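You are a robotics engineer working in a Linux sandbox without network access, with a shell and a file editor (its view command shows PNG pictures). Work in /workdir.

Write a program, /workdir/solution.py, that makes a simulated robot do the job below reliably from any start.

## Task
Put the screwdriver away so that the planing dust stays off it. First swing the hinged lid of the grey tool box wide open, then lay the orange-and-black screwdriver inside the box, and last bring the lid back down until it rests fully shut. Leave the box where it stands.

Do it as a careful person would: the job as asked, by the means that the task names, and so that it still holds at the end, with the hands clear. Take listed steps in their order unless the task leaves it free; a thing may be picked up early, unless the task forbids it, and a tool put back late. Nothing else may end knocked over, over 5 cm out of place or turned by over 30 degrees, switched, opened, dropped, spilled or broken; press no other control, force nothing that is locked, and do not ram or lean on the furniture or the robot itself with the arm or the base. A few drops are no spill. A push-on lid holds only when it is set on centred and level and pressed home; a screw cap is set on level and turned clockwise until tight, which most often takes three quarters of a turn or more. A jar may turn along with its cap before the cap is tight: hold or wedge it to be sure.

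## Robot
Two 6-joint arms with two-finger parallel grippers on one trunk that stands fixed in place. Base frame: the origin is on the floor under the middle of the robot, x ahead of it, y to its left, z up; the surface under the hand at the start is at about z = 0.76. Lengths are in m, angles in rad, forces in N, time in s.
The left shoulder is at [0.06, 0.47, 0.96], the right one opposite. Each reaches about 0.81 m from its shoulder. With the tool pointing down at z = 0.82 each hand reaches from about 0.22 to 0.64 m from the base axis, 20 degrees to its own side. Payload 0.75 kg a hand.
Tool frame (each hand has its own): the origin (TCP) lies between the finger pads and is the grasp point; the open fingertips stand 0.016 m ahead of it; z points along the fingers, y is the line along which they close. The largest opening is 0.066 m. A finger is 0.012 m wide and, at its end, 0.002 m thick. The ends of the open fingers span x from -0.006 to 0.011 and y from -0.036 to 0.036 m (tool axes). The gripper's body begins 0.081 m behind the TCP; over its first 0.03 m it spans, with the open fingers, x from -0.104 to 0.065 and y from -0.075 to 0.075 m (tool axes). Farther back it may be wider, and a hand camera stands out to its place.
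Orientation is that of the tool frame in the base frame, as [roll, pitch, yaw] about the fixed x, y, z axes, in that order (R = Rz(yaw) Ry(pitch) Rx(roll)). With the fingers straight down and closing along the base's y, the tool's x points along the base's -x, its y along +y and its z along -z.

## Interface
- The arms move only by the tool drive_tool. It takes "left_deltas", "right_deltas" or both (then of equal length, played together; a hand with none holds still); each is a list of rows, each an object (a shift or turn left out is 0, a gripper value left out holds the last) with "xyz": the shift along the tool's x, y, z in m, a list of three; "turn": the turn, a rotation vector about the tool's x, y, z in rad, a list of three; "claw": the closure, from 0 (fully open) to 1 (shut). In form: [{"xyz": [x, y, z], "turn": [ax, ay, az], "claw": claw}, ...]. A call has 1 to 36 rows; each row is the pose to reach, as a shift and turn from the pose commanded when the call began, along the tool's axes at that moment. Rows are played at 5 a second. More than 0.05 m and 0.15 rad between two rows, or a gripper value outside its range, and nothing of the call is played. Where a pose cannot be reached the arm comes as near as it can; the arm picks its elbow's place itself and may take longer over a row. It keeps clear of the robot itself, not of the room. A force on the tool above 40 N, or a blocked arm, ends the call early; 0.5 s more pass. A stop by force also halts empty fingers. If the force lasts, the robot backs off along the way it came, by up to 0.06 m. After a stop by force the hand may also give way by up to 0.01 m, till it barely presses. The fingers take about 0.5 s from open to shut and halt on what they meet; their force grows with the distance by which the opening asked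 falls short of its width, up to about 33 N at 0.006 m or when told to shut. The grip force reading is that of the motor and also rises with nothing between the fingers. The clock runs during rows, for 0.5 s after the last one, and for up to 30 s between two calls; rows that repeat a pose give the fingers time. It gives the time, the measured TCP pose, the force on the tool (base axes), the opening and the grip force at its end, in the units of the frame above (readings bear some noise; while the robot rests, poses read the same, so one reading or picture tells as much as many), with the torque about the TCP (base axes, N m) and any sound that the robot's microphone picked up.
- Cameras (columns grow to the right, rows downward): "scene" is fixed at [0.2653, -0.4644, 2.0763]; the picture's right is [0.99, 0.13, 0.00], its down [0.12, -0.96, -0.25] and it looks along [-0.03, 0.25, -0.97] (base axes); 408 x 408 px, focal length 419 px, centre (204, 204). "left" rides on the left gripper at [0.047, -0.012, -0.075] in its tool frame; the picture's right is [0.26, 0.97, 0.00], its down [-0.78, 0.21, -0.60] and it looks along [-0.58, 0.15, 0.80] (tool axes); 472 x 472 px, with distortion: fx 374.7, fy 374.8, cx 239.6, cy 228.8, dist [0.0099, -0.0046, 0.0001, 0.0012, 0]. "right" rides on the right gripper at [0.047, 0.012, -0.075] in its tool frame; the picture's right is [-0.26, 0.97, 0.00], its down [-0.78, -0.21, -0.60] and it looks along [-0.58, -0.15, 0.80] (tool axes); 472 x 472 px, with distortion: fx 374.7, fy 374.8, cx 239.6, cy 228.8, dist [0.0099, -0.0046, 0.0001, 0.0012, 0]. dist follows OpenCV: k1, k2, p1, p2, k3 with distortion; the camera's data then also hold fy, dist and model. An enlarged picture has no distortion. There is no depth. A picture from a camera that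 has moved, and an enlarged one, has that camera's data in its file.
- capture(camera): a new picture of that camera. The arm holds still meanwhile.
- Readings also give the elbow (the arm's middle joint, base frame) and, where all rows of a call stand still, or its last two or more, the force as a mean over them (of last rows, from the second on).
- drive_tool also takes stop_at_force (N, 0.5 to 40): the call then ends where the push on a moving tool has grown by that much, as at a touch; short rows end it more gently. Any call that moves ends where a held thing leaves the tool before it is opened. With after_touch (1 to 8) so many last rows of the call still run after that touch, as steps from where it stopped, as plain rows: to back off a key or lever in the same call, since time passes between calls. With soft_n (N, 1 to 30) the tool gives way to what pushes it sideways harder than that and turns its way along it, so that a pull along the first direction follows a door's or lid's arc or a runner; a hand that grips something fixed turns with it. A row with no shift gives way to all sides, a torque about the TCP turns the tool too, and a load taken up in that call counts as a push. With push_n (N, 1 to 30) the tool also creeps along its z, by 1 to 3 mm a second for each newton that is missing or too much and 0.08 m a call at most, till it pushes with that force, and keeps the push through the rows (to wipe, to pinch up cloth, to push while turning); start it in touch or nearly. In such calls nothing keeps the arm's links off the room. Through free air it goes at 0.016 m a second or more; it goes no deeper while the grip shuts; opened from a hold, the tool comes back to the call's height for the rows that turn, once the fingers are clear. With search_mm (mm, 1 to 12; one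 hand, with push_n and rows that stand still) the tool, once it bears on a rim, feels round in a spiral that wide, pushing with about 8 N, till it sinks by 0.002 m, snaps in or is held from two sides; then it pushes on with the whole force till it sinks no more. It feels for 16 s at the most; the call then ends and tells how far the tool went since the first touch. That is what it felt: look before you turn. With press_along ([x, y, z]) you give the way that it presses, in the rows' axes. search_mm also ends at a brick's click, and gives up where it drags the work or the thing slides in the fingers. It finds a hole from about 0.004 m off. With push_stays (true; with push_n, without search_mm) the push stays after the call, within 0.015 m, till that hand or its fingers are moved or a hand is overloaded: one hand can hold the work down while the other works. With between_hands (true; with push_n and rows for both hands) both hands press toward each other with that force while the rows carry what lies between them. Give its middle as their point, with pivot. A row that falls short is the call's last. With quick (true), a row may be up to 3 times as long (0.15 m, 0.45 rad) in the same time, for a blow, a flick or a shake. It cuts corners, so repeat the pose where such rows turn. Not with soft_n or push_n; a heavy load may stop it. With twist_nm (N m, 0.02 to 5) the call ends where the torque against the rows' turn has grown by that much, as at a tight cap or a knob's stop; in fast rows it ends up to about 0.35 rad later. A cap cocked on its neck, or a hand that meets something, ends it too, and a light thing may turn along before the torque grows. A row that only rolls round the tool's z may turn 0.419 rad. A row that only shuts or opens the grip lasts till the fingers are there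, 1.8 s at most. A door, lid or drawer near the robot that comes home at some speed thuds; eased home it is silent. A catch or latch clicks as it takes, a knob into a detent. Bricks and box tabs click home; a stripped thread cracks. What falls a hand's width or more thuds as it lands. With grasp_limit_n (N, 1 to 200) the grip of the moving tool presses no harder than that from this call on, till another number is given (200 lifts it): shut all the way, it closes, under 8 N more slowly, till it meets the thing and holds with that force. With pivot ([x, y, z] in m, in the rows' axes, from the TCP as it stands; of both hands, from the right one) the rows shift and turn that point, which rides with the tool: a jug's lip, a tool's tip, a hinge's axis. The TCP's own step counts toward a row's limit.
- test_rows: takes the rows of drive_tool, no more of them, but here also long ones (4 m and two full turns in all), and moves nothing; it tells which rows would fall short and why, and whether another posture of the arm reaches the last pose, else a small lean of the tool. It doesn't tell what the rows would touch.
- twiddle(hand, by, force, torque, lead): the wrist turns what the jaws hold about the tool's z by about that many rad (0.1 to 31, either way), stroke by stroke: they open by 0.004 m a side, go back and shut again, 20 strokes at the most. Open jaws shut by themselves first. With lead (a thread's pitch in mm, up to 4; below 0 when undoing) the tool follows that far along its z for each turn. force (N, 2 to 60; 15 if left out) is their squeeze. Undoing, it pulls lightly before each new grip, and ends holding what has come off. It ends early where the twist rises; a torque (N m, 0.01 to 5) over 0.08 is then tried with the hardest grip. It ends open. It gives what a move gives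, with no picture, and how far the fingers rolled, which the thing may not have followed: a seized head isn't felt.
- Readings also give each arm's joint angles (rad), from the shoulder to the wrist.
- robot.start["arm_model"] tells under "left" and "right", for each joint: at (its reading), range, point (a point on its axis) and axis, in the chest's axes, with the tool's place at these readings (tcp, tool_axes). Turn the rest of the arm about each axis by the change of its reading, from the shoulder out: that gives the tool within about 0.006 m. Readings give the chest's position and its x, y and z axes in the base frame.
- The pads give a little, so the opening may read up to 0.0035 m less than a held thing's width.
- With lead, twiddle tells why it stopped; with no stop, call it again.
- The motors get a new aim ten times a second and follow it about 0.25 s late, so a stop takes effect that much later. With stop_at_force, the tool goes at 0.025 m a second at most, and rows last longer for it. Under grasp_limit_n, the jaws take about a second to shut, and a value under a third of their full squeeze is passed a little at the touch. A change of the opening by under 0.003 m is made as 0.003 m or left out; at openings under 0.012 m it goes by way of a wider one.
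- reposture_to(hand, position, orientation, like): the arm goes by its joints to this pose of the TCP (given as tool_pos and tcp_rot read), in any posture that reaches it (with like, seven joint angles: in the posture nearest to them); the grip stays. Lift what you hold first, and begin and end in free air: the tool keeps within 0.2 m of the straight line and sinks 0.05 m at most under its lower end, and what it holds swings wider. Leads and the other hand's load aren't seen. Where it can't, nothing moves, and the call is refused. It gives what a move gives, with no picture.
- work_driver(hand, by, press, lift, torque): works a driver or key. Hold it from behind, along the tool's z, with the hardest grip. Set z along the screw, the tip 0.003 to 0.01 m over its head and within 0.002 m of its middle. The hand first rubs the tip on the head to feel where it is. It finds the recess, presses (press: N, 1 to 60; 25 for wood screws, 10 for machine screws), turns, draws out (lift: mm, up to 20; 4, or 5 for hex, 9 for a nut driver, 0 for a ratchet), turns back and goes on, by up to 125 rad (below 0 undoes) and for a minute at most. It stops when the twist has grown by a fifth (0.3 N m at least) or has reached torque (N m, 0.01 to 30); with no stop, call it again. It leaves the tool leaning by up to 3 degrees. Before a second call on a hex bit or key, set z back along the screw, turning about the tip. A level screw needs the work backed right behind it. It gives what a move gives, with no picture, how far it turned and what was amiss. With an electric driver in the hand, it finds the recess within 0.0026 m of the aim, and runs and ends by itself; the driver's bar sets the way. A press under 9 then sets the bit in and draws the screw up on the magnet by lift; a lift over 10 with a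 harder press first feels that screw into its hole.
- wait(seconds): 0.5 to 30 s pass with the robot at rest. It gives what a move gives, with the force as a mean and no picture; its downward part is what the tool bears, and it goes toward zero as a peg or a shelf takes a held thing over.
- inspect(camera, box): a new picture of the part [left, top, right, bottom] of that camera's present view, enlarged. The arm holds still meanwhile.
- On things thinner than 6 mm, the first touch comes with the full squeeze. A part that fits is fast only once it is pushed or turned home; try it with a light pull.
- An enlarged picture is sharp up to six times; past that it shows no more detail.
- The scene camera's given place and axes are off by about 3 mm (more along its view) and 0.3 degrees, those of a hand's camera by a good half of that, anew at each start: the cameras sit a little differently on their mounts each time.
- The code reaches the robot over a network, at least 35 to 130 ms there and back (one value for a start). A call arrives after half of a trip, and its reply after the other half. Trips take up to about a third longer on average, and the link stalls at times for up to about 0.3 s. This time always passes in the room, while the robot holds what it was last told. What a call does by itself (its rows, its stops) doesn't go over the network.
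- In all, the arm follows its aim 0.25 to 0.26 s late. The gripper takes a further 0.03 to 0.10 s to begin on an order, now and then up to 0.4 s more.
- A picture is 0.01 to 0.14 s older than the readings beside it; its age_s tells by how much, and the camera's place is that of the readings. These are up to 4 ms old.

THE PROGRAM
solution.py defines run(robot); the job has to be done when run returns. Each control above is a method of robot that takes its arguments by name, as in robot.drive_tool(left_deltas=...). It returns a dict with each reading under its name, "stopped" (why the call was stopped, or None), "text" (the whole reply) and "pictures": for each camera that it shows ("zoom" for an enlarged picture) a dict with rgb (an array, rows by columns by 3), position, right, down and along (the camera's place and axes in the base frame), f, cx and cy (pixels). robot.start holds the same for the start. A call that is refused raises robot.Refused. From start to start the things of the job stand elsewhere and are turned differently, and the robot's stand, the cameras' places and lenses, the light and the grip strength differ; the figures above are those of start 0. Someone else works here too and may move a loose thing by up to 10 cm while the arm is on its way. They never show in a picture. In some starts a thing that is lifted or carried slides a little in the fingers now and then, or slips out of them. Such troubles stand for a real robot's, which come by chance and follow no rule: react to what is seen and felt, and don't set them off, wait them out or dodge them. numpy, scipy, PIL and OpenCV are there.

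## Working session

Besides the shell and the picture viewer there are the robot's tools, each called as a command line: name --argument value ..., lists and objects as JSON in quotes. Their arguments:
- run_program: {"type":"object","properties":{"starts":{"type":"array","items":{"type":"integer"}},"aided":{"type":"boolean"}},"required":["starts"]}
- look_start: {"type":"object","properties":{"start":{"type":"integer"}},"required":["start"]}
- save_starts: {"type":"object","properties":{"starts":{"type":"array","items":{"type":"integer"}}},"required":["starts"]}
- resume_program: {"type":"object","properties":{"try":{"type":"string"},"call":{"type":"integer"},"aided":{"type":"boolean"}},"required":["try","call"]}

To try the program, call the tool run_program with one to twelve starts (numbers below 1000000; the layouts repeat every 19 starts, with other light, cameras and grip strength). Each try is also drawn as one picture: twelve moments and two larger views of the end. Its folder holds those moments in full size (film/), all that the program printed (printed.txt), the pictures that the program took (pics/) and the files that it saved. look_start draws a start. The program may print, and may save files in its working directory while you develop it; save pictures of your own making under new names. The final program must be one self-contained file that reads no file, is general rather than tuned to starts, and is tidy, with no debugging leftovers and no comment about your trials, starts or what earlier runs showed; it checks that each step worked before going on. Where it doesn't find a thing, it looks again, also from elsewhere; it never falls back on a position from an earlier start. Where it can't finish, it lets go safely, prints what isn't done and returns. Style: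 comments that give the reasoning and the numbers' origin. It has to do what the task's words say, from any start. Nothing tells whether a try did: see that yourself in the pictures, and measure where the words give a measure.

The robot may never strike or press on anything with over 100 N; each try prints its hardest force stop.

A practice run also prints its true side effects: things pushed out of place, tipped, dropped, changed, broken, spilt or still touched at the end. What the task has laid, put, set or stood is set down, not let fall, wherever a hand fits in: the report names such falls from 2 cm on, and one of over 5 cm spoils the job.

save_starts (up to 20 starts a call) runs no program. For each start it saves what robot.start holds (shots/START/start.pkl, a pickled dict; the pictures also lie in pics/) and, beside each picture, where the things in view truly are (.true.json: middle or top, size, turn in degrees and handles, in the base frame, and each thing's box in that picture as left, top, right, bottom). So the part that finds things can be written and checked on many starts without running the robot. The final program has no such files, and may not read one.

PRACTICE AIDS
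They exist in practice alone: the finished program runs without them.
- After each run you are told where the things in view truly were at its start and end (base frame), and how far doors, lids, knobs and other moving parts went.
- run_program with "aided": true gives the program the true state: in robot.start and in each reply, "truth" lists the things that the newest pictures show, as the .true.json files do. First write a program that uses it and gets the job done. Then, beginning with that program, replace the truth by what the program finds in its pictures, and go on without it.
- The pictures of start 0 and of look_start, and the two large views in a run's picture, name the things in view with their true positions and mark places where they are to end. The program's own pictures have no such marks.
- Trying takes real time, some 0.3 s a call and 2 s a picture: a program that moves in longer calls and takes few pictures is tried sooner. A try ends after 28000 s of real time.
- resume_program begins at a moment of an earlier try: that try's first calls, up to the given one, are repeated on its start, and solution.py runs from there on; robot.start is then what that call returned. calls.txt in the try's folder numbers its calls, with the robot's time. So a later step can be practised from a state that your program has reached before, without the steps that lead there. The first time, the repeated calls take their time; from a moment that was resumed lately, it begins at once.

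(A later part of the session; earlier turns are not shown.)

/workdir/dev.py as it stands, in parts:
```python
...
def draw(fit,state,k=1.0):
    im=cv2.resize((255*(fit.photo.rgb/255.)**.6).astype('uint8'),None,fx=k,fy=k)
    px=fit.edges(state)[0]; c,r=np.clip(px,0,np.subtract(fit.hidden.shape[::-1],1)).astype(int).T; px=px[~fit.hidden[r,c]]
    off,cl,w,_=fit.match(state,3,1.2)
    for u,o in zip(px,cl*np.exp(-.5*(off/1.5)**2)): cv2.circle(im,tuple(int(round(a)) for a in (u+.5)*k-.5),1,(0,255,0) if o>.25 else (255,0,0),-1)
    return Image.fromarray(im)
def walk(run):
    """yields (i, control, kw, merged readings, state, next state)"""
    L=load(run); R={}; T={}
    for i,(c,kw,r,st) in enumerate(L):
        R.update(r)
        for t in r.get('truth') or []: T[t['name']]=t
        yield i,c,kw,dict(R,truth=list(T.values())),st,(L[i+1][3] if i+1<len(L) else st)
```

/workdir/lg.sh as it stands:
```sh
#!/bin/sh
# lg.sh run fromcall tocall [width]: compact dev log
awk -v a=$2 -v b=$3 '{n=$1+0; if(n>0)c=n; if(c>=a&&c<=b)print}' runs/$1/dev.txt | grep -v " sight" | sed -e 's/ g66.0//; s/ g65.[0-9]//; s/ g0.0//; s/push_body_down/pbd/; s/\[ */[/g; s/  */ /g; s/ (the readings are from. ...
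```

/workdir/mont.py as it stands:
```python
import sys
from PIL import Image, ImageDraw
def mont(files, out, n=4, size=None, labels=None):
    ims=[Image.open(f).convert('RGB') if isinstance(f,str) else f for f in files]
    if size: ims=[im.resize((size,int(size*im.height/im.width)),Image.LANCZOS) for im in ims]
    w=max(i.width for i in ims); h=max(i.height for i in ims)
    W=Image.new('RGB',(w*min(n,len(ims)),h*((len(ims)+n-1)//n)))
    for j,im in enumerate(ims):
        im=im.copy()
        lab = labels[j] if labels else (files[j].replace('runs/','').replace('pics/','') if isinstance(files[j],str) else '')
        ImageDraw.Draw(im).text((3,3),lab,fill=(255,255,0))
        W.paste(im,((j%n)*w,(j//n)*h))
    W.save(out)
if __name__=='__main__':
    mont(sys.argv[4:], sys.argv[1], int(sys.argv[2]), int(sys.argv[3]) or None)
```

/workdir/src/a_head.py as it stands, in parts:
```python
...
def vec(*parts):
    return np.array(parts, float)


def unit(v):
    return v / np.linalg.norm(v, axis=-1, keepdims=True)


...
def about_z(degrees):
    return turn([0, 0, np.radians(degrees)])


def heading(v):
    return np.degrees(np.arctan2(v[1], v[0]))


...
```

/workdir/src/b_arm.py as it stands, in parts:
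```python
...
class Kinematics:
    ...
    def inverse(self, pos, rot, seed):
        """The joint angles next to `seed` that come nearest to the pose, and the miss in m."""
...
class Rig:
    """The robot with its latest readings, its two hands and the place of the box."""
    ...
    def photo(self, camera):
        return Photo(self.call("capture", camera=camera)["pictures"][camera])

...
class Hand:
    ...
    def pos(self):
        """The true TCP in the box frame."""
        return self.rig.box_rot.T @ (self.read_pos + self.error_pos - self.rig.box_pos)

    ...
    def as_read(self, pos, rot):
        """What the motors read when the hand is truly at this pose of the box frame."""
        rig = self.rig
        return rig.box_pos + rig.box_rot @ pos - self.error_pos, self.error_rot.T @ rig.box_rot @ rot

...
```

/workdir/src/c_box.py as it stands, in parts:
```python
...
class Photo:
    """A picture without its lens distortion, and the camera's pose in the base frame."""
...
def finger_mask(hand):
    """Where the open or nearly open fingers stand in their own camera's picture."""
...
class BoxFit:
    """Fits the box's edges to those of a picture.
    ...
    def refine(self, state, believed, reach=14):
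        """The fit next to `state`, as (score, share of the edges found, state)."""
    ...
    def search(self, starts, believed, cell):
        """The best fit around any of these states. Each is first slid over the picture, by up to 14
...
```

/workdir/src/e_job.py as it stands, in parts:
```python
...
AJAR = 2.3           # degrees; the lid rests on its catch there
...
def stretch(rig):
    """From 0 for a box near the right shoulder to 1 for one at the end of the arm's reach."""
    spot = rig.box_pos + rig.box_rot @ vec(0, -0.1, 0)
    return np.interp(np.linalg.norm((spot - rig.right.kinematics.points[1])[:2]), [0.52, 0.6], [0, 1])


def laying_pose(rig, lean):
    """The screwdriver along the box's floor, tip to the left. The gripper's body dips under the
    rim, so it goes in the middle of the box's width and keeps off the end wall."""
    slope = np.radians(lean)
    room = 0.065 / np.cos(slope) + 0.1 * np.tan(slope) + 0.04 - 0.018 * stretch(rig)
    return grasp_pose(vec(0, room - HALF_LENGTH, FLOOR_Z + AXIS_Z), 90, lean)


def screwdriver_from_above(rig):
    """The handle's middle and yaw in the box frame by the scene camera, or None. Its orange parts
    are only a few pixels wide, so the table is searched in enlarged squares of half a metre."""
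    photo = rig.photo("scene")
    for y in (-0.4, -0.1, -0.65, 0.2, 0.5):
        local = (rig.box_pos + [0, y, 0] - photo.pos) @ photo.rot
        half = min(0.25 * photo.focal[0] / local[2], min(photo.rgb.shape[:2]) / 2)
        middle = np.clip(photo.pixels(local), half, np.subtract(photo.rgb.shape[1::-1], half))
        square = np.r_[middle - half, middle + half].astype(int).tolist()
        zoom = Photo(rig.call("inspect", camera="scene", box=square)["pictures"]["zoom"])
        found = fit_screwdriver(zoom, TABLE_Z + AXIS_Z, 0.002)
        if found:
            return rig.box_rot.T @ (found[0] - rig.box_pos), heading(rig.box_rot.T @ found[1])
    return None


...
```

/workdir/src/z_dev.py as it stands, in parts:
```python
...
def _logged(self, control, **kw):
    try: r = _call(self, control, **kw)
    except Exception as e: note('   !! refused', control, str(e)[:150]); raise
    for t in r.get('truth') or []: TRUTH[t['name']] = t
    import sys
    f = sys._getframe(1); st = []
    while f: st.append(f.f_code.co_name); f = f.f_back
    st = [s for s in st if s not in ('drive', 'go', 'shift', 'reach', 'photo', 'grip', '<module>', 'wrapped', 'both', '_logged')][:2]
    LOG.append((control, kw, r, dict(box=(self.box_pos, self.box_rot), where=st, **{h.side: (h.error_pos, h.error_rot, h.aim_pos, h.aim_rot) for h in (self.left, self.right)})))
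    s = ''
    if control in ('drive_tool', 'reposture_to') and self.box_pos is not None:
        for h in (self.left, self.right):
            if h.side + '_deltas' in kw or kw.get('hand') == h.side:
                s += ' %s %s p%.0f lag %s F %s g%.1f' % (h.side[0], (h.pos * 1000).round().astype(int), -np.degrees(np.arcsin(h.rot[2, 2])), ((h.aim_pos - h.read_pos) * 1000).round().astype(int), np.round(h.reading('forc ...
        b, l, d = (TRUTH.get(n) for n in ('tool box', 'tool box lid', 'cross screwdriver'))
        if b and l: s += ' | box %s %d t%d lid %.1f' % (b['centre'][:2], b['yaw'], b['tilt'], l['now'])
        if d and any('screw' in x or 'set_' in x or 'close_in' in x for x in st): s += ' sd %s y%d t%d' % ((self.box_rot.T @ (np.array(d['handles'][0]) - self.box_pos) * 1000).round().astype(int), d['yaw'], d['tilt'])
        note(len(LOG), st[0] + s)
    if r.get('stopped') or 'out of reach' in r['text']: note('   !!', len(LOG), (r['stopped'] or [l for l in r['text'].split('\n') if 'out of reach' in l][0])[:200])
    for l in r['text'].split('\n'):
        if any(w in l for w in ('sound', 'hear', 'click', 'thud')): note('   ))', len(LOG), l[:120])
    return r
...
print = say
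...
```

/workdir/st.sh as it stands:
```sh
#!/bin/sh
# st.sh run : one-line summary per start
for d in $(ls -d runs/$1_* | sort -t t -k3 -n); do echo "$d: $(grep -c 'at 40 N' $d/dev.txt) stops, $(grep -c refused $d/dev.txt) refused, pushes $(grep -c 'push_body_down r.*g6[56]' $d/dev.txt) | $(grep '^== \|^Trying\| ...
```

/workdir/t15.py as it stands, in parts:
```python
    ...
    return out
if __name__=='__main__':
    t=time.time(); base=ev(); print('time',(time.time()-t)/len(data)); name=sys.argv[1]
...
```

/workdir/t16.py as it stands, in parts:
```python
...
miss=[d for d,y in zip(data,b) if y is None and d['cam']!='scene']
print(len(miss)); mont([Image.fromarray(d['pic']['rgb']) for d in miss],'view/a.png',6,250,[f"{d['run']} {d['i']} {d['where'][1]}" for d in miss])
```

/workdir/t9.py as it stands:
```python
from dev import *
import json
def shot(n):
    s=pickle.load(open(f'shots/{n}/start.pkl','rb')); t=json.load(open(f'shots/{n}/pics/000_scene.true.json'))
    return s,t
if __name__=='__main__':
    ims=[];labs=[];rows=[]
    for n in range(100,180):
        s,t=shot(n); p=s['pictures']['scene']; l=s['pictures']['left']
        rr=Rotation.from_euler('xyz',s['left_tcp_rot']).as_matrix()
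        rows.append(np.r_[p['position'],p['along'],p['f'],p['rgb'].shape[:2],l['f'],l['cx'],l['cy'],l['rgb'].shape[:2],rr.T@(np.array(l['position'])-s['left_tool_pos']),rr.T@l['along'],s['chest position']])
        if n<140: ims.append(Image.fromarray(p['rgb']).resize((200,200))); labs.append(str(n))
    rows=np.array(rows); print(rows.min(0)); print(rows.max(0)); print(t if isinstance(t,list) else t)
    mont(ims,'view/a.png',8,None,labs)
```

```bash
cd /workdir; ./st.sh 054 | cut -c1-330; tail -32 runs/054_start116/dev.txt | cut -c1-170
```

```text
runs/054_start101: 0 stops, 0 refused, pushes 1 | open [0.403, -0.038] -91.0 put_back [0.412, -0.044] -86.0 stow [0.399, -0.037] -92.0 shut [0.399, -0.037] -92.0 
runs/054_start102: 0 stops, 0 refused, pushes 0 | open [0.365, -0.048] -79.0 stow [0.366, -0.041] -79.0 shut [0.366, -0.041] -79.0 
runs/054_start103: 0 stops, 0 refused, pushes 1 | open [0.365, -0.022] -87.0 put_back [0.376, -0.018] -85.0 stow [0.36, -0.023] -88.0 shut [0.36, -0.022] -88.0 
runs/054_start105: 0 stops, 0 refused, pushes 1 | open [0.394, 0.015] -87.0 put_back [0.4, 0.023] -86.0 stow [0.391, 0.015] -88.0  the screwdriver was not seen to lie in the box. stow [0.391, 0.015] -88.0 shut [0.391, 0.015] -88.0 
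runs/054_start107: 0 stops, 0 refused, pushes 1 | open [0.305, 0.051] -91.0 put_back [0.312, 0.066] -91.0 stow [0.296, 0.047] -92.0 shut [0.296, 0.047] -92.0 
runs/054_start109: 0 stops, 0 refused, pushes 0 | open [0.366, 0.0] -81.0  the tab slipped off the finger. open [0.382, -0.002] -78.0 put_back [0.385, 0.01] -77.0 stow [0.36, 0.001] -81.0 shut [0.36, 0.001] -81.0 
runs/054_start112: 0 stops, 0 refused, pushes 1 | open [0.425, -0.012] -92.0 put_back [0.435, -0.016] -85.0 stow [0.42, -0.01] -93.0  the fingers have no hold of the screwdriver's handle. stow [0.42, -0.01] -93.0 shut [0.42, -0.01] -93.0 
runs/054_start114: 0 stops, 0 refused, pushes 1 | open [0.335, 0.026] -100.0 put_back [0.346, 0.035] -100.0 stow [0.328, 0.028] -100.0 shut [0.328, 0.028] -100.0 
runs/054_start116: 0 stops, 0 refused, pushes 1 | open [0.364, 0.057] -86.0 put_back [0.372, 0.066] -85.0 stow [0.358, 0.056] -87.0 shut [0.358, 0.056] -87.0 
runs/054_start118: 0 stops, 0 refused, pushes 2 | open [0.355, 0.154] -84.0 put_back [0.367, 0.159] -82.0 stow [0.348, 0.156] -83.0  the hand did not get over the middle of the box. stow [0.344, 0.155] -84.0  the fingers met something above the screwdriver. stow [0.344, 0.155] -84.0  the fingers met something above the screwdriv
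runs/054_start119: 0 stops, 0 refused, pushes 0 | open [0.37, 0.016] -91.0 stow [0.375, 0.016] -91.0 shut [0.375, 0.016] -91.0 
runs/054_start127: 0 stops, 0 refused, pushes 1 | open [0.373, 0.025] -90.0 put_back [0.381, 0.034] -89.0 stow [0.368, 0.025] -91.0 shut [0.368, 0.025] -91.0 
181 carry_lid l [212 179 245] p9 lag [-3 -1 26] F [20  0 -7] g0.0 r [  92 -181  292] p8 lag [ 3 -1  7] F [-13  -4   1] g0.0 | box [0.358, 0.056] -87 t0 lid 104.6
182 carry_lid l [193 182 279] p8 lag [-7 -3 26] F [19  0 -6] g0.0 r [  84 -185  275] p9 lag [-5  0 23] F [15  6 -5] g0.0 | box [0.358, 0.056] -87 t0 lid 96.2
183 carry_lid l [165 181 293] p8 lag [-7 -4 22] F [18  1 -4] g0.0 r [  52 -183  287] p8 lag [-4 -1 21] F [15  4 -5] g0.0 | box [0.358, 0.056] -87 t0 lid 87.3
184 carry_lid l [143 179 301] p8 lag [-7 -2 19] F [17  1 -4] g0.0 r [  30 -185  277] p8 lag [-4  1 20] F [14  5 -5] g0.0 | box [0.358, 0.056] -87 t0 lid 78.4
185 carry_lid l [117 179 302] p8 lag [-5 -1 17] F [16  0 -4] g0.0 r [  10 -182  264] p8 lag [-5 -1 19] F [12  6 -4] g0.0 | box [0.358, 0.056] -87 t0 lid 68.9
186 carry_lid l [ 93 180 302] p8 lag [-4 -1 16] F [15  0 -3] g0.0 r [ -12 -184  250] p8 lag [-3  0 18] F [11  6 -5] g0.0 | box [0.358, 0.056] -87 t0 lid 55.4
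187 carry_lid l [ 70 180 301] p8 lag [-4  0 13] F [14  1 -3] g0.0 r [ -27 -185  243] p8 lag [-1  1  6] F [3 1 3] g0.0 | box [0.358, 0.056] -87 t0 lid 50.0
188 shut_lid l [ 66 274 314] p8 lag [-2  3 14] F [ 8 -1 -5] g0.0 | box [0.358, 0.056] -87 t0 lid 49.8
189 lower_lid r [ -41 -183  216] p7 lag [1 0 2] F [2 0 6] g0.0 | box [0.358, 0.056] -87 t0 lid 40.8
190 lower_lid r [ -51 -184  190] p8 lag [3 0 3] F [0 2 5] g0.0 | box [0.358, 0.056] -87 t0 lid 31.7
191 lower_lid r [ -57 -183  166] p8 lag [4 0 6] F [-8 -2  5] g0.0 | box [0.36, 0.057] -86 t0 lid 22.7
192 lower_lid r [ -60 -184  148] p8 lag [4 0 5] F [-2  0  5] g0.0 | box [0.36, 0.057] -86 t0 lid 16.2
193 lower_lid r [ -58 -187  144] p8 lag [ 2 -1  4] F [0 2 4] g0.0 | box [0.36, 0.057] -86 t0 lid 14.1
194 lower_lid r [ -59 -199  137] p8 lag [ 1 -1  4] F [2 3 5] g0.0 | box [0.36, 0.057] -86 t0 lid 8.7
195 lower_lid r [ -60 -208  135] p8 lag [ 1 -2  4] F [3 6 4] g0.0 | box [0.36, 0.057] -86 t0 lid 6.2
196 lower_lid r [ -60 -219  133] p8 lag [ 2 -1  7] F [ 3  4 -2] g0.0 | box [0.36, 0.057] -86 t0 lid 3.1
197 lower_lid r [ -59 -243  132] p8 lag [ 1 -1 13] F [  8   4 -12] g0.0 | box [0.36, 0.057] -86 t0 lid 2.4
198 withdraw r [ -59 -302  135] p8 lag [ 1 -2 10] F [  9   3 -11] g0.0 | box [0.36, 0.057] -86 t0 lid 2.4
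199 withdraw r [ -58 -303  279] p7 lag [ 0 -1 10] F [ 0 -1 -9] g0.0 | box [0.36, 0.057] -86 t0 lid 2.4
200 swing r [-256 -733  390] p88 lag [201 446 -90] F [ 2 -1 -7] g0.0 | box [0.36, 0.057] -86 t0 lid 2.4
201 shut_lid l [-85 313 191] p12 lag [-1  0 -1] F [2 0 6] g65.7 | box [0.36, 0.057] -86 t0 lid 2.4
202 withdraw l [-89 367 189] p12 lag [2 4 2] F [-6 -7  3] g65.7 | box [0.36, 0.057] -86 t0 lid 2.4
203 withdraw l [-87 370 273] p11 lag [0 1 9] F [ 1  1 -9] g65.7 | box [0.36, 0.057] -86 t0 lid 2.4
204 swing l [-161  658  390] p88 lag [ 114 -272 -108] F [ 1  3 -7] g65.7 | box [0.36, 0.057] -86 t0 lid 2.4
205 swing l [-184   30  329] p7 lag [-22 625  70] F [3 7 2] g65.7 | box [0.36, 0.057] -86 t0 lid 2.4
206 come_to_see l [-189   -6  194] p5 lag [ 3 -5  3] F [ 2 13  4] g65.7 | box [0.36, 0.057] -86 t0 lid 2.4
   .. 207 sight [42/42] score 42 share 0.65 [-17.4 -12.9  -2.8] [ 1.9 -2.7 -1.1] lid -0.0 (2.4)
208 withdraw l [-262  -20  190] p3 lag [-2 -2  5] F [ 5 14  4] g65.7 | box [0.36, 0.057] -86 t0 lid 2.4
209 withdraw l [-265  -22  261] p2 lag [ 1  0 24] F [ 1 -1 -8] g65.7 | box [0.36, 0.057] -86 t0 lid 2.4
210 withdraw l [-267   71  437] p2 lag [ 2  7 17] F [ 1 -2 -7] g65.7 | box [0.36, 0.057] -86 t0 lid 2.4
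211 swing l [-162  659  394] p88 lag [ -46 -572   63] F [ 6  9 10] g65.7 | box [0.36, 0.057] -86 t0 lid 2.4
The screwdriver lies in the tool box and the lid is shut.
```

```bash
cd /workdir; a=$(grep "^== stow" runs/054_start118/dev.txt | head -1 | awk '{print $4}'); ./lg.sh 054_start118 $a $((a+75)) 230 | sed 's/|\[0.344, 0.155\] -84 t0//'
```

```text
132 swing r [-21 -334 294] p76 lag [-217 -513 106] F [-11 -9 -5] g66.1 |[0.348, 0.156] -83 t0
133 come_to_see r [0 -200 238] p75 lag [1 4 8] F [-12 -16 -6] g66.1 |[0.348, 0.156] -83 t0 sd [29 -329 15] y-93 t0
135 stow_sd r [1 -126 194] p75 lag [0 4 9] F [-16 -23 -7] g66.1 |[0.348, 0.156] -83 t0 sd [29 -329 15] y-93 t0
137 withdraw r [-1 -125 261] p74 lag [-2 2 28] F [-6 -7 0] g66.1 |[0.348, 0.156] -83 t0 sd [29 -329 15] y-93 t0
 !! 137 right hand out of reach, approached as far as the arm can: row 4 (row 4: the arm is stretched; short by 0.017 m and 0.0 rad)
138 withdraw r [-1 -326 254] p75 lag [0 -4 7] F [15 11 5] g66.1 |[0.348, 0.156] -83 t0 sd [29 -329 15] y-93 t0
139 swing r [-295 -823 395] p89 lag [243 526 -130] F [5 -10 8] g66.1 |[0.348, 0.156] -83 t0
 .. 141 sd_from_above (array([19.6, -326.3, 15.3]), -100)
 .. 141 plan_grasp (6, 0)
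142 swing r [18 -328 257] p83 lag [-255 -523 143] F [-12 -13 -5] g66.1 |[0.348, 0.156] -83 t0
143 close_in r [39 -226 219] p84 lag [1 2 9] F [-18 -22 -10] g66.1 |[0.348, 0.156] -83 t0 sd [29 -329 15] y-93 t0
 .. 144 sd_from_hand (array([19.2, -328.9, 21.5]), -103)
145 close_in r [29 -278 126] p82 lag [3 1 22] F [16 17 -2] g66.1 |[0.348, 0.156] -83 t0 sd [29 -329 15] y-93 t0
 .. 146 sd_from_hand (array([23.7, -328.8, 21.3]), -104)
147 close_in r [33 -289 91] p85 lag [3 1 14] F [10 12 0] g66.1 |[0.348, 0.156] -83 t0 sd [29 -329 15] y-93 t0
 .. 148 sd_from_hand (array([25. , -328.1, 20.4]), -104)
149 straddle r [25 -321 85] p84 lag [4 1 20] F [13 13 -3] g54.0 |[0.348, 0.156] -83 t0 sd [29 -329 15] y-93 t0
150 straddle r [25 -322 84] p84 lag [5 1 18] F [11 10 -4] g54.0 |[0.348, 0.156] -83 t0 sd [29 -329 15] y-93 t0
151 straddle r [30 -323 74] p85 lag [2 -1 2] F [2 4 5] g54.0 |[0.348, 0.156] -83 t0 sd [29 -329 15] y-93 t0
152 straddle r [25 -328 41] p84 lag [2 1 3] F [0 0 4] g54.0 |[0.348, 0.156] -83 t0 sd [29 -329 15] y-93 t0
153 straddle r [26 -327 28] p84 lag [1 0 2] F [3 4 5] g54.0 |[0.348, 0.156] -83 t0 sd [29 -329 15] y-93 t0
154 stow_sd r [26 -327 27] p84 lag [1 0 3] F [-1 0 6] g32.9 |[0.348, 0.156] -83 t0 sd [26 -329 15] y-91 t0
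155 carry_into_box r [10 -333 62] p83 lag [7 7 24] F [-1 -2 -10] g32.2 |[0.348, 0.156] -83 t0 sd [18 -335 53] y-92 t3
156 carry_into_box r [25 -322 219] p84 lag [-1 1 25] F [-2 -1 -9] g32.0 |[0.348, 0.156] -83 t0 sd [34 -321 209] y-92 t7
157 carry_into_box r [-39 -328 230] p86 lag [-2 -1 15] F [14 14 3] g31.5 |[0.348, 0.156] -83 t0 sd [-29 -327 220] y-56 t8
158 carry_into_box r [-41 -330 220] p87 lag [-1 -1 15] F [10 11 2] g31.5 |[0.348, 0.156] -83 t0 sd [-29 -326 211] y22 t10
159 carry_into_box r [-42 -332 226] p82 lag [2 2 8] F [-12 -8 -7] g31.5 |[0.348, 0.156] -83 t0 sd [-34 -324 217] y98 t11
160 carry_into_box r [-1 -124 183] p84 lag [1 23 6] F [-7 -10 -2] g31.1 |[0.348, 0.156] -83 t0 sd [7 -115 171] y98 t11
 !! 160 right hand out of reach, approached as far as the arm can: row 12 (row 12: the arm is stretched; short by 0.02 m and 0.0 rad)
161 carry_into_box r [-3 -119 173] p84 lag [1 17 -23] F [-4 -7 1] g31.1 |[0.348, 0.156] -83 t0 sd [6 -110 161] y98 t11
 !! 161 right hand out of reach, approached as far as the arm can: row 1 (row 1: the arm is stretched; short by 0.01 m and 0.0 rad)
162 stow_sd r [9 -272 159] p83 lag [14 -53 14] F [18 18 0] g31.1  sd [15 -272 148] y-136 t11
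 !! 162 right hand out of reach, approached as far as the arm can: row 20 (row 20: joint 6 at its end (1 is at the shoulder); short by 0.01 m and 0.14 rad)
163 set_down r [9 -274 158] p83 lag [13 -52 -75] F [18 18 1] g31.1  sd [15 -273 147] y-136 t12
 !! 163 right hand out of reach, approached as far as the arm can: row 1 (row 1: joint 6 at its end (1 is at the shoulder); short by 0.011 m and 0.087 rad)
164 set_down r [8 -273 157] p83 lag [14 -52 -103] F [17 18 1] g31.1  sd [15 -273 146] y-136 t12
 !! 164 right hand out of reach, approached as far as the arm can: row 1 (row 1: joint 6 at its end (1 is at the shoulder); short by 0.011 m and 0.07 rad)
165 set_down r [8 -274 156] p83 lag [14 -52 -120] F [17 18 1] g31.1  sd [15 -273 145] y-135 t12
 !! 165 right hand out of reach, approached as far as the arm can: row 1 (row 1: joint 6 at its end (1 is at the shoulder); short by 0.01 m and 0.052 rad)
166 set_down r [9 -273 153] p84 lag [0 -1 -2] F [15 15 1] g31.1  sd [15 -273 142] y-135 t12
167 set_down r [9 -273 150] p84 lag [-1 -1 -5] F [11 12 0] g31.1  sd [15 -272 140] y-135 t12
168 set_down r [9 -273 148] p84 lag [0 -1 -7] F [11 11 2] g31.1  sd [15 -272 137] y-135 t12
169 set_down r [10 -272 145] p85 lag [-1 -2 -10] F [9 9 2] g31.1  sd [16 -271 135] y-135 t12
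170 set_down r [10 -271 144] p85 lag [-2 -3 -14] F [6 7 3] g31.1  sd [16 -270 133] y-135 t12
171 set_down r [9 -272 141] p85 lag [-1 -2 -11] F [7 9 3] g53.3  sd [11 -269 15] y-135 t23
 )) 171 heard: thud
172 set_down r [10 -272 141] p85 lag [13 -56 -19] F [4 3 2] g53.3  sd [11 -269 15] y-134 t22
 !! 172 right hand out of reach, approached as far as the arm can: row 1 (row 1: joint 6 at its end (1 is at the shoulder); short by 0.01 m and 0.122 rad)
Trying to lay the sd in the box: the hand did not get over the middle of the box.
173 withdraw r [10 -272 275] p85 lag [0 0 5] F [-11 -12 -10] g53.3 
174 withdraw r [9 -273 276] p85 lag [7 -57 4] F [-6 -6 -6] g53.3 
 !! 174 right hand out of reach, approached as far as the arm can: row 1 (row 1: joint 6 at its end (1 is at the shoulder); short by 0.028 m and 0.0 rad)
175 swing r [-296 -823 395] p89 lag [248 584 -115] F [6 -10 9] g53.3 
 .. 176 box_in_photo 24/0.46 77/0.78 (array([0.3406, 0.1524]), np.float64(6.5), 104)
== stow_sd call 176 t 248 box [0.344, 0.155] -84.0
177 swing r [-21 -334 294] p76 lag [-211 -512 106] F [-8 -8 -4] g53.3 
178 come_to_see r [-1 -201 239] p76 lag [2 5 7] F [-11 -15 -5] g66.1  sd [16 -269 15] y-134 t22
180 stow_sd r [2 -125 192] p75 lag [0 4 9] F [-16 -21 -6] g66.1  sd [16 -269 15] y-134 t22
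182 withdraw r [-2 -123 270] p74 lag [0 2 19] F [-5 -8 -2] g66.1  sd [16 -269 15] y-134 t22
 !! 182 right hand out of reach, approached as far as the arm can: row 4 (row 4: the arm is stretched; short by 0.01 m and 0.0 rad)
183 withdraw r [0 -327 260] p75 lag [-2 -3 10] F [15 11 6] g66.1  sd [16 -269 15] y-134 t22
184 swing r [-286 -824 395] p89 lag [236 525 -121] F [4 -9 8] g66.1 
185 swing r [-153 -733 395] p89 lag [-125 -101 5] F [8 -6 9] g66.1 
186 sd_from_around r [-153 -732 395] p89 lag [-4 3 5] F [8 -6 7] g66.1  sd [16 -269 15] y-134 t22
 .. 187 sd_from_hand None
188 swing r [-108 -551 395] p89 lag [-28 -182 5] F [8 1 5] g66.1 
189 sd_from_around r [-108 -551 395] p89 lag [-4 0 5] F [8 0 4] g66.1  sd [16 -269 15] y-134 t22
 .. 190 sd_from_hand None
191 swing r [-159 -437 396] p89 lag [60 -108 4] F [4 1 2] g66.1 
192 sd_from_around r [-160 -436 396] p89 lag [-2 -1 4] F [0 -2 -3] g66.1  sd [16 -269 15] y-134 t22
 .. 193 sd_from_hand (array([15.5, -279.3, 19.6]), -143)
 .. 193 plan_grasp (-15, -15)
194 swing r [12 -284 259] p70 lag [-155 -172 141] F [-8 -8 -3] g66.1 
195 close_in r [101 -233 225] p69 lag [5 1 8] F [-17 -14 -6] g66.1  sd [16 -269 15] y-134 t22
 .. 196 sd_from_hand (array([4.9, -263.3, 19.1]), -142)
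197 close_in r [91 -234 189] p70 lag [-38 -11 -45] F [18 14 1] g66.1  sd [16 -269 15] y-134 t22
 !! 197 right hand out of reach, approached as far as the arm can: row 2 (row 2: joint 6 at its end (1 is at the shoulder); short by 0.028 m and 0.017 rad)
 .. 198 sd_from_hand (array([6.2, -264.7, 19.6]), -142)
199 close_in r [84 -235 169] p71 lag [-42 -17 -88] F [18 16 1] g66.1  sd [16 -269 15] y-134 t22
 !! 199 right hand out of reach, approached as far as the arm can: row 1 (row 1: joint 6 at its end (1 is at the shoulder); short by 0.01 m and 0.017 rad)
 .. 200 sd_from_hand (array([6.8, -264.8, 19.2]), -142)
201 straddle r [71 -240 170] p70 lag [-64 -53 -1] F [17 14 1] g54.0  sd [16 -269 15] y-134 t22
 !! 201 right hand out of reach, approached as far as the arm can: row 1 (row 1: joint 6 at its end (1 is at the shoulder); short by 0.011 m and 0.017 rad)
202 straddle r [61 -244 159] p71 lag [-55 -48 -82] F [17 14 -1] g54.0  sd [16 -269 15] y-134 t22
 !! 202 right hand out of reach, approached as far as the arm can: row 1 (row 1: joint 6 at its end (1 is at the shoulder); short by 0.009 m and 0.017 rad)
203 straddle r [52 -247 145] p71 lag [-45 -36 -91] F [16 13 -1] g54.0  sd [16 -269 15] y-134 t22
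 !! 203 right hand out of reach, approached as far as the arm can: row 4 (row 4: joint 6 at its end (1 is at the shoulder); short by 0.007 m and 0.017 rad)
204 straddle r [43 -249 131] p71 lag [-35 -27 -92] F [14 12 -1] g54.0  sd [16 -269 15] y-134 t22
 !! 204 right hand out of reach, approached as far as the arm can: row 4 (row 4: joint 6 at its end (1 is at the shoulder); short by 0.007 m and 0.017 rad)
205 straddle r [37 -249 119] p71 lag [-29 -21 -94] F [11 10 0] g54.0  sd [16 -269 15] y-134 t22
 !! 205 right hand out of reach, approached as far as the arm can: row 4 (row 4: joint 6 at its end (1 is at the shoulder); short by 0.007 m and 0.017 rad)
206 straddle r [31 -249 108] p70 lag [-23 -21 -82] F [5 3 2] g54.0  sd [16 -269 15] y-134 t22
 !! 206 right hand out of reach, approached as far as the arm can: row 4 (row 4: joint 6 at its end (1 is at the shoulder); short by 0.007 m and 0.017 rad)
```

```bash
cd /workdir; cat > t21.py <<'E'
from dev import *
class FR:
    def __init__(s,R): s.start=R
def setup(run,k,side):
    for i,c,kw,R,st,nx in walk(run):
        if i==0: rig=Rig(FR(R))
        if i==k:
            rig.readings=R; rig.box_pos,rig.box_rot=st['box']; h=getattr(rig,side); h.error_pos,h.error_rot,h.aim_pos,h.aim_rot=st[side]
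            rig.photo=lambda cam:Photo(R['pictures'][cam]); return h,R
def fits(hand,lids):
    box_rot = hand.error_rot.T @ hand.rig.box_rot
    fit = BoxFit(hand.rig.photo(hand.side), hand.read_pos - box_rot @ hand.pos, box_rot, hand.pos, np.repeat([0.012, 0.06], 3), finger_mask(hand))
    tilts = (-6, -2, 2, 6)
    changes = np.array([np.r_[fit.axes[:, 2] * depth, fit.axes @ np.radians([nod, pan, roll]), 0] for depth in (-0.014, 0, 0.014) for nod in tilts for pan in tilts for roll in np.linspace(-10, 10, 9)])
    return fit,[fit.search(np.r_[np.zeros(6),l]+changes,np.r_[np.zeros(6),l],3) for l in lids]
if __name__=='__main__':
    h,R=setup(sys.argv[1],int(sys.argv[2]),'left'); fit,fs=fits(h,[0,AJAR]); print(fs)
    mont([Image.fromarray(fit.photo.rgb).resize((708,708))]+[draw(fit,f[2],1.5) for f in fs],'view/a.png',3)
E
python3 t21.py 054_start116 207; grep -h "sight \[" runs/05[34]_*/dev.txt | awk '{gsub(/[\[\]]/,"",$4); split($4,a,"/"); if (a[1]>0 && a[2]>0) print}' | wc -l
for d in runs/05[34]_*; do tac $d/dev.txt | awk '/^== shut/{exit} /sight \[/{n++; s=$4" "$(NF-1)$NF" "s} /heard/{s=$NF" "s} END{print s}' | sed 's/\[0\/[0-9]*\] [0-9.]*(105.0) //g'; done
```

```text
[(np.float64(41.66453057835962), np.float64(0.6467520548147077), array([-0.017, -0.013, -0.003,  0.033, -0.048, -0.02 , -0.   ])), (np.float64(41.560548446825365), np.float64(0.7235464122270058), array([-0.014, -0.013,  0.008,  0.029, -0.033, -0.026,  2.602]))]
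383
[34/62] 2.7(2.5) click [65/57] 0.0(-0.0) 
[58/84] 2.2(2.4) click [58/49] 0.2(-0.0) 
[40/44] 1.9(2.0) click [51/41] 0.0(-0.0) 
[84/102] 2.3(2.3) click [63/55] 0.0(-0.0) 
[56/66] 2.7(2.4) click [63/0] 0.0(-0.0) 
[44/52] 1.6(-0.0) [81/60] 0.1(-0.0) [50/0] -0.0(-0.0) [67/0] 0.0(-0.0) [106/0] -0.0(-0.0) [127/0] -0.0(-0.0) [117/0] -0.0(-0.0) [121/0] -0.0(-0.0) [121/0] -0.0(-0.0) [117/0] -0.0(-0.0) [113/84] -0.0(0.1) [113/83] -0.0(0.1) [113/85] -0.0(0.1) [111/74] -0.0(0.1) [62/51] -0.0(0.1) [63/49] -0.0(0.1) [48/53] 5.8(0.1) [53/53] -0.0(0.1) [101/72] 0.0(0.1) [1/15] 11.5(-0.0) [40/29] -0.0(-0.0) [46/54] 1.7(-0.0) [71/59] 0.1(-0.0) [48/0] -0.0(-0.0) [63/0] -0.0(-0.0) [94/0] -0.0(-0.0) [116/0] -0.0(-0.0) [118/0] -0.0(-0.0) [123/0] -0.0(-0.0) [122/0] -0.0(-0.0) [110/84] -0.0(0.1) [113/86] -0.0(0.1) [110/79] -0.0(0.1) [98/75] -0.0(0.1) [115/79] 0.0(0.1) [115/81] -0.0(0.1) [117/82] 0.0(0.1) [113/81] 0.0(0.1) [117/86] 0.0(0.2) [71/81] 8.8(9.6) [64/76] 10.6(10.0) [64/78] 11.4(10.8) [69/76] 11.4(10.8) [73/84] 14.9(14.1) [0/79] 13.6(14.1) [0/98] 23.3(23.4) 
[47/64] 2.6(2.4) click [55/41] 0.1(-0.0) 
[54/56] 1.8(-0.0) [62/33] 0.0(-0.0) [53/0] 0.0(-0.0) [119/0] 0.0(-0.0) [114/0] -0.0(-0.0) [107/0] -0.0(-0.0) [130/0] -0.0(-0.0) [126/0] -0.0(-0.0) [126/0] -0.0(-0.0) [130/0] -0.0(-0.0) [129/0] -0.0(-0.0) [127/0] -0.0(-0.0) [128/93] 0.0(0.1) [120/83] 0.0(0.1) [116/75] 0.0(0.1) [121/83] -0.0(0.1) [117/83] 0.0(0.1) [117/83] 0.0(0.1) [115/83] 0.0(0.2) [115/85] 0.0(0.2) [72/83] 7.1(7.1) [76/79] 7.3(7.4) [63/74] 11.3(10.7) [63/80] 11.8(11.2) [70/81] 15.1(14.4) [0/83] 13.9(14.4) [0/78] 19.3(25.9) 
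[58/70] 2.2(2.1) click [64/45] 0.1(-0.0) 
[33/44] 1.9(2.1) click [59/29] 0.0(-0.0) 
[73/88] 2.3(2.2) click [61/42] 0.1(-0.0) 
[84/106] 2.5(2.3) click [64/56] 0.0(-0.0) 
[52/92] 2.3(2.4) click [61/59] 0.1(-0.0) 
[40/41] 2.0(2.0) click [52/48] 0.0(-0.0) 
[59/102] 2.3(2.3) click [65/62] 0.0(-0.0) 
[71/88] 2.4(2.4) click [61/54] 0.0(-0.0) 
[47/58] 2.5(2.4) click [67/64] 0.0(-0.0) 
[39/43] 1.8(2.1) click [61/39] 0.0(-0.0) 
[79/105] 2.4(2.3) click [64/0] 0.0(-0.0) 
[41/41] 2.7(2.3) click [65/0] 0.1(-0.0) 
[42/42] -0.0(2.4) 
[51/62] 1.6(-0.0) [54/26] 0.0(-0.0) [39/0] 0.0(-0.0) [71/0] 0.0(-0.0) [100/0] -0.0(-0.0) [122/0] -0.0(-0.0) [116/0] -0.0(-0.0) [117/0] -0.0(-0.0) [118/0] -0.0(-0.0) [116/0] -0.0(-0.0) [115/84] -0.0(0.1) [111/75] -0.0(0.1) [110/79] -0.0(0.1) [113/80] 0.0(0.1) [115/79] 0.0(0.1) [116/82] 0.0(0.2) [67/85] 6.5(7.3) [73/75] 7.3(7.7) [73/82] 11.4(10.6) [76/84] 11.9(11.1) [84/87] 14.8(13.9) [91/88] -0.0(16.6) [89/95] 17.3(17.3) [91/98] 17.8(17.6) [0/66] 18.5(17.6) [0/112] 22.1(22.5) thud 
[44/45] 2.1(2.1) click [64/49] 0.0(-0.0) 
[55/72] 2.4(2.3) click [64/0] 0.0(-0.0) 
```

View /workdir/view/a.png

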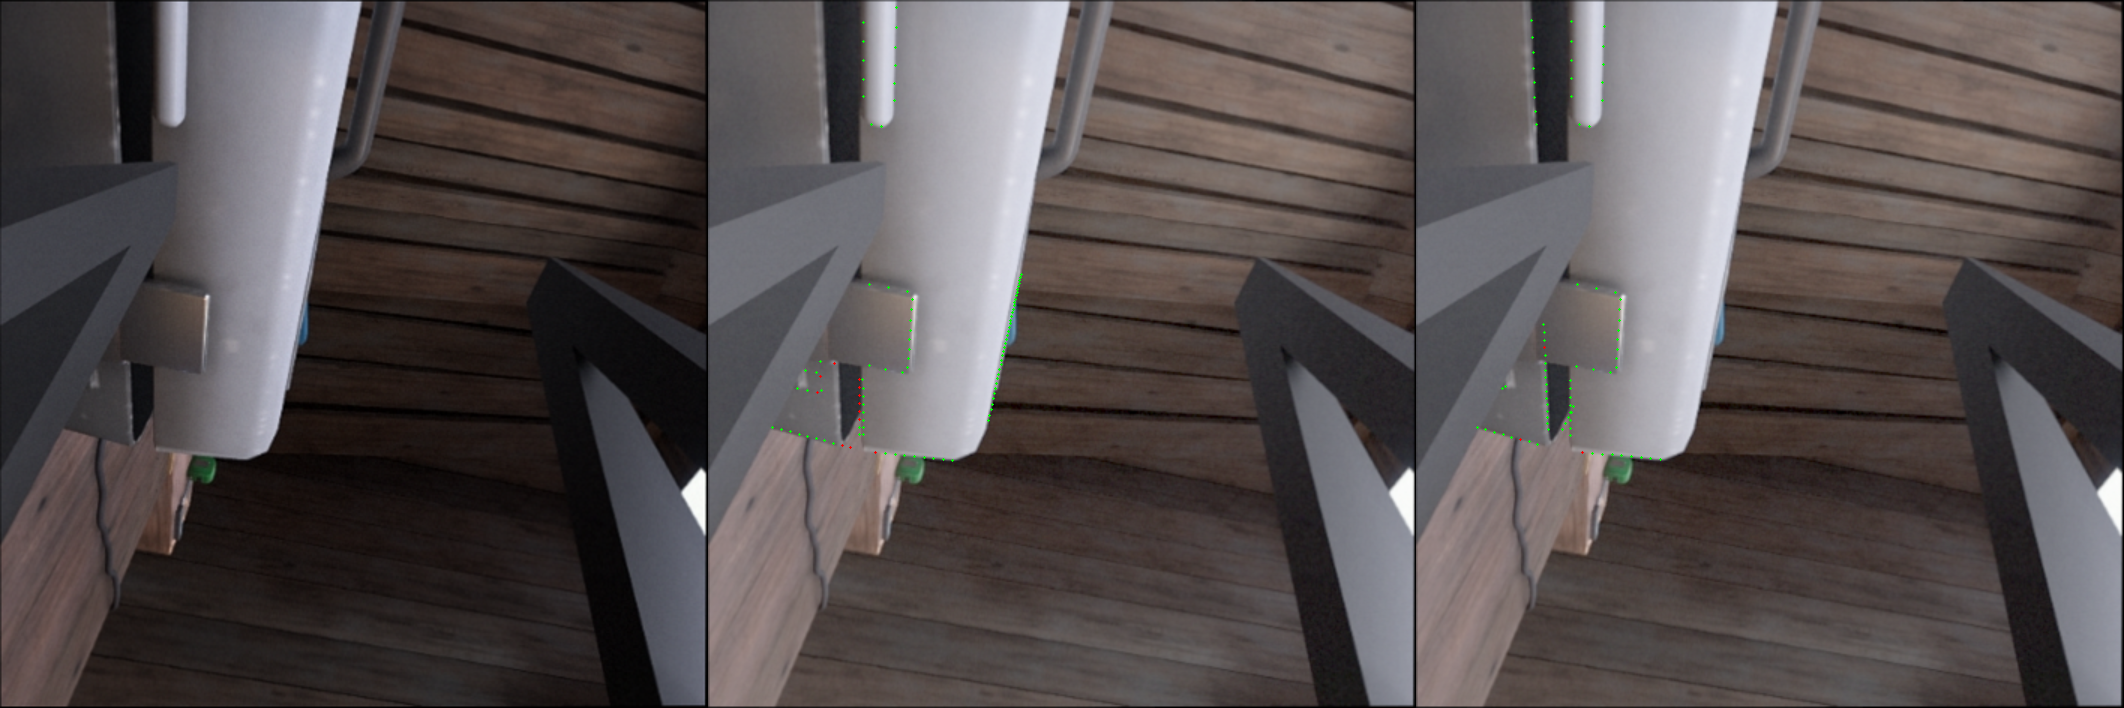

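```bash
cd /workdir; cat > t22.py <<'E'
from t21 import *
for run in sorted(g[5:] for g in glob.glob('runs/05[34]_*')+glob.glob('runs/04[56]_*')):
    out=[];n=0;prev=None
    for i,c,kw,R,st,nx in walk(run):
        if i==0: rig=Rig(FR(R)); continue
        w=st['where']
        if w[0]!='__init__' and w[0]!='sight': n=0
        if w[0]=='sight' and prev[0]=='__init__':
            n+=1
            if n<=3:
                rig.readings=R; rig.box_pos,rig.box_rot=st['box']; h=rig.left; h.error_pos,h.error_rot,h.aim_pos,h.aim_rot=st['left']
                box_rot = h.error_rot.T @ rig.box_rot
                fit = BoxFit(Photo(R['pictures']['left']), h.read_pos - box_rot @ h.pos, box_rot, h.pos, np.repeat([0.0045, 0.03], 3), finger_mask(h))
                lid=tr(R,'tool box lid')['now']
                fs=[]
                for l in (0,AJAR):
                    gs=[np.r_[0,0,dz,0,0,0,l] for dz in (-0.008,-0.004,0,0.004,0.008)]
                    fs.append(max((fit.refine(g,g) for g in gs),key=lambda f:f[0]))
                out.append('z%d %.0f/%.0f(%.1f)%s'%(h.pos[2]*1000,fs[0][0],fs[1][0],fs[1][2][6],' AJAR' if lid>1 else ''))
        prev=w
    if run[:3]>'05' or 'AJAR' in ''.join(out): print(run,' | '.join(out))
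E
python3 t22.py
```

```text
045_start17 z180 76/76(0.1) | z166 113/112(-0.0) | z153 125/115(0.2) | z186 66/74(2.4) AJAR | z176 76/97(2.4) AJAR | z161 93/122(2.4) AJAR
053_start100 z181 73/72(0.1) | z167 93/93(-0.1) | z151 113/112(0.2)
053_start101 z182 48/62(1.9) | z166 107/106(-0.0) | z150 128/115(0.3)
053_start102 z181 59/59(0.2) | z168 83/87(0.0) | z152 93/91(0.3)
053_start103 z175 93/92(0.0) | z166 115/114(-0.0) | z159 124/118(0.1) | z181 76/75(0.0) | z169 106/103(-0.1) | z149 122/110(0.3) | z185 67/80(2.3) AJAR | z179 70/88(2.2) AJAR | z162 85/121(2.4) AJAR
053_start104 z178 90/89(0.1) | z166 112/112(-0.0) | z154 128/121(0.1)
053_start105 z181 67/66(0.1) | z165 106/103(-0.0) | z153 127/111(0.2) | z180 64/63(-0.0) | z167 95/93(-0.0) | z152 121/108(0.3)
053_start106 z173 94/93(0.0) | z170 103/102(-0.0) | z155 129/114(0.2)
053_start107 z169 119/118(0.0) | z164 114/113(-0.0) | z166 107/107(-0.0)
053_start108 z181 79/78(0.1) | z165 108/107(-0.0) | z152 121/110(0.2)
053_start109 z179 80/79(-0.0) | z166 111/110(0.0) | z152 121/110(0.3)
053_start110 z181 79/78(-0.0) | z166 113/113(-0.0) | z154 127/111(0.2)
053_start111 z182 75/74(0.1) | z165 111/111(-0.0) | z151 131/113(0.2)
054_start101 z183 65/64(-0.0) | z165 100/99(-0.1) | z151 111/113(0.3)
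054_start102 z182 63/61(0.2) | z168 84/86(-0.0) | z152 92/94(0.0)
054_start103 z173 100/99(0.0) | z173 96/94(0.0) | z155 127/119(0.2)
054_start105 z181 63/62(0.1) | z167 96/95(-0.1) | z151 108/102(0.2)
054_start107 z170 120/119(0.0) | z164 114/113(-0.0) | z164 110/109(-0.1)
054_start109 z178 87/86(0.0) | z168 110/109(-0.0) | z152 121/111(0.3) | z185 61/74(1.9) AJAR | z168 79/106(2.0) AJAR | z171 81/97(2.1) AJAR
054_start112 z181 51/58(1.7) | z168 98/97(-0.1) | z151 122/111(0.2)
054_start114 z183 76/75(0.0) | z167 114/114(-0.0) | z152 126/121(0.2)
054_start116 z177 87/89(0.0) | z163 109/108(-0.0) | z159 116/113(0.1)
054_start118 z180 73/72(0.1) | z167 100/103(0.0) | z154 122/105(0.3)
054_start119 z180 83/82(0.1) | z165 112/115(0.0) | z153 122/115(0.2)
054_start127 z182 72/71(0.1) | z165 108/106(-0.0) | z151 134/115(0.3)
```

```bash
cd /workdir; cat > t23.py <<'E'
from t9 import *
class FR:
    def __init__(s,R): s.start=R
def mk(n):
    s,t=shot(n); rig=Rig(FR(s)); b=[x for x in t['things'] if x['name']=='tool box'][0]
    rig.box_pos=vec(*b['centre'][:2],0.76); rig.box_rot=about_z(b['yaw']+90); return rig
def margin(hand,pos,rot):
    p,r=hand.as_read(pos,rot); k=hand.kinematics; sh=k.points[1]; out=unit(p-0.2*r[:,2]-sh)
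    slew = np.radians(heading(p - 0.2 * r[:, 2] - sh))
    for m in range(-40,101,5):
        if k.inverse(p+out*m/1000,r,[slew,0.3,1.8,0,1.4,0])[1]>0.001: return m-5
    return 100
if __name__=='__main__':
    rig=mk(100); k=rig.right.kinematics; print(np.degrees(k.low),np.degrees(k.high),k.points,k.axes,k.tcp)
    for n in range(114,133):
        rig=mk(n); st=stretch(rig); pos,rot=laying_pose(rig,15*st); h=rig.right
        print(n%19,'%.2f'%st,(pos*1000).round(),[margin(h,vec(*p),rot) for p in ((0,-0.2,0.24),pos+[0,-0.04,0.17],(-0.04,-0.33,.22),(0,pos[1],.18),(0,-.14,.17),(0,pos[1],.12),pos+[0,0,.11],pos+[0,-.04,.14],pos)])
E
python3 t23.py; grep -c "press_home l" runs/05[34]_*/dev.txt | sed 's/.*://' | tr '\n' ' '; grep -h -B1 "click" runs/05[34]_*/dev.txt | grep press_home | sed 's/.*lag/lag/; s/g0.*//' | tr '\n' ';'
```

```text
[-175. -104.    2. -175. -105. -175.] [175.  70. 178. 175. 126. 175.] [[ 0.06  -0.47   0.912]
 [ 0.06  -0.47   0.96 ]
 [ 0.114 -0.407  1.254]
 [ 0.23  -0.274  1.349]
 [ 0.287 -0.208  1.397]
 [ 0.287 -0.209  1.292]] [[ 0.     0.     1.   ]
 [-0.755  0.655  0.   ]
 [-0.755  0.655  0.   ]
 [ 0.576  0.664  0.476]
 [-0.755  0.655 -0.   ]
 [-0.007 -0.009 -1.   ]] [ 0.286 -0.21   1.197]
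0 0.00 [  0. -95.  25.] [100, 100, 100, 95, 100, 100, 100, 100, 100]
1 0.03 [ -0. -95.  25.] [90, 70, 100, 50, 85, 65, 60, 80, 75]
2 0.10 [ -0. -94.  25.] [90, 70, 100, 45, 80, 65, 60, 80, 70]
3 0.00 [  0. -95.  25.] [100, 75, 100, 55, 90, 70, 65, 85, 80]
4 1.00 [ -0. -86.  25.] [60, 25, 100, 0, 45, 15, 15, 35, 20]
5 0.00 [  0. -95.  25.] [100, 100, 100, 75, 100, 90, 90, 100, 100]
6 0.00 [  0. -95.  25.] [100, 100, 100, 90, 100, 100, 100, 100, 100]
7 0.00 [  0. -95.  25.] [100, 100, 100, 100, 100, 100, 100, 100, 100]
8 0.00 [  0. -95.  25.] [100, 100, 100, 100, 100, 100, 100, 100, 100]
9 0.00 [  0. -95.  25.] [100, 100, 100, 70, 100, 90, 85, 100, 95]
10 0.00 [  0. -95.  25.] [95, 80, 100, 55, 90, 75, 70, 90, 85]
11 0.00 [  0. -95.  25.] [100, 90, 100, 70, 100, 85, 80, 100, 95]
12 0.00 [  0. -95.  25.] [100, 100, 100, 80, 100, 100, 95, 100, 100]
13 0.00 [  0. -95.  25.] [100, 90, 100, 65, 100, 85, 80, 100, 90]
14 0.00 [  0. -95.  25.] [100, 95, 100, 80, 100, 95, 90, 100, 100]
15 1.00 [ -0. -86.  25.] [70, 35, 100, 5, 50, 20, 20, 40, 25]
16 0.00 [  0. -95.  25.] [100, 90, 100, 65, 100, 85, 80, 100, 90]
17 0.00 [  0. -95.  25.] [100, 85, 100, 60, 95, 80, 75, 95, 85]
18 0.00 [  0. -95.  25.] [100, 90, 100, 65, 100, 85, 80, 100, 90]
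12 11 8 11 12 0 12 0 11 10 9 11 12 8 10 12 10 10 12 10 0 0 9 11 lag [ -3   4 -20] F [-2 -2 24] ;lag [ 0  2 -6] F [ -1 -16  15] ;lag [ 0  0 15] F [  2 -21   3] ;lag [-1  1 -6] F [ 1 -6 11] ;lag [ -2   3 -15] F [-2 -2 18] ;lag [ -2   2 -15] F [ 0 -6 18] ;lag [-1  1 -6] F [ 0 -3 12] ;lag [2 1 0] F [-2 -4  8] ;lag [ 0  1 -4] F [-2  0 12] ;lag [-1  0 -6] F [-1 -2 10] ;lag [ -2   2 -13] F [ 0 -7 17] ;lag [ 2  0 15] F [  1 -18   2] ;lag [-1  1 -6] F [ 0 -6 11] ;lag [ -2   2 -15] F [-2 -4 19] ;lag [ -3   3 -14] F [-2 -2 21] ;lag [2 0 3] F [-1 -9  8] ;lag [-1  2 -7] F [ 0 -5 14] ;lag [-1  1 -8] F [-1 -5 15] ;lag [ 0 -1 -1] F [ 0 -4  8] ;lag [ 0  1 -6] F [-1 -2 12] ;
```

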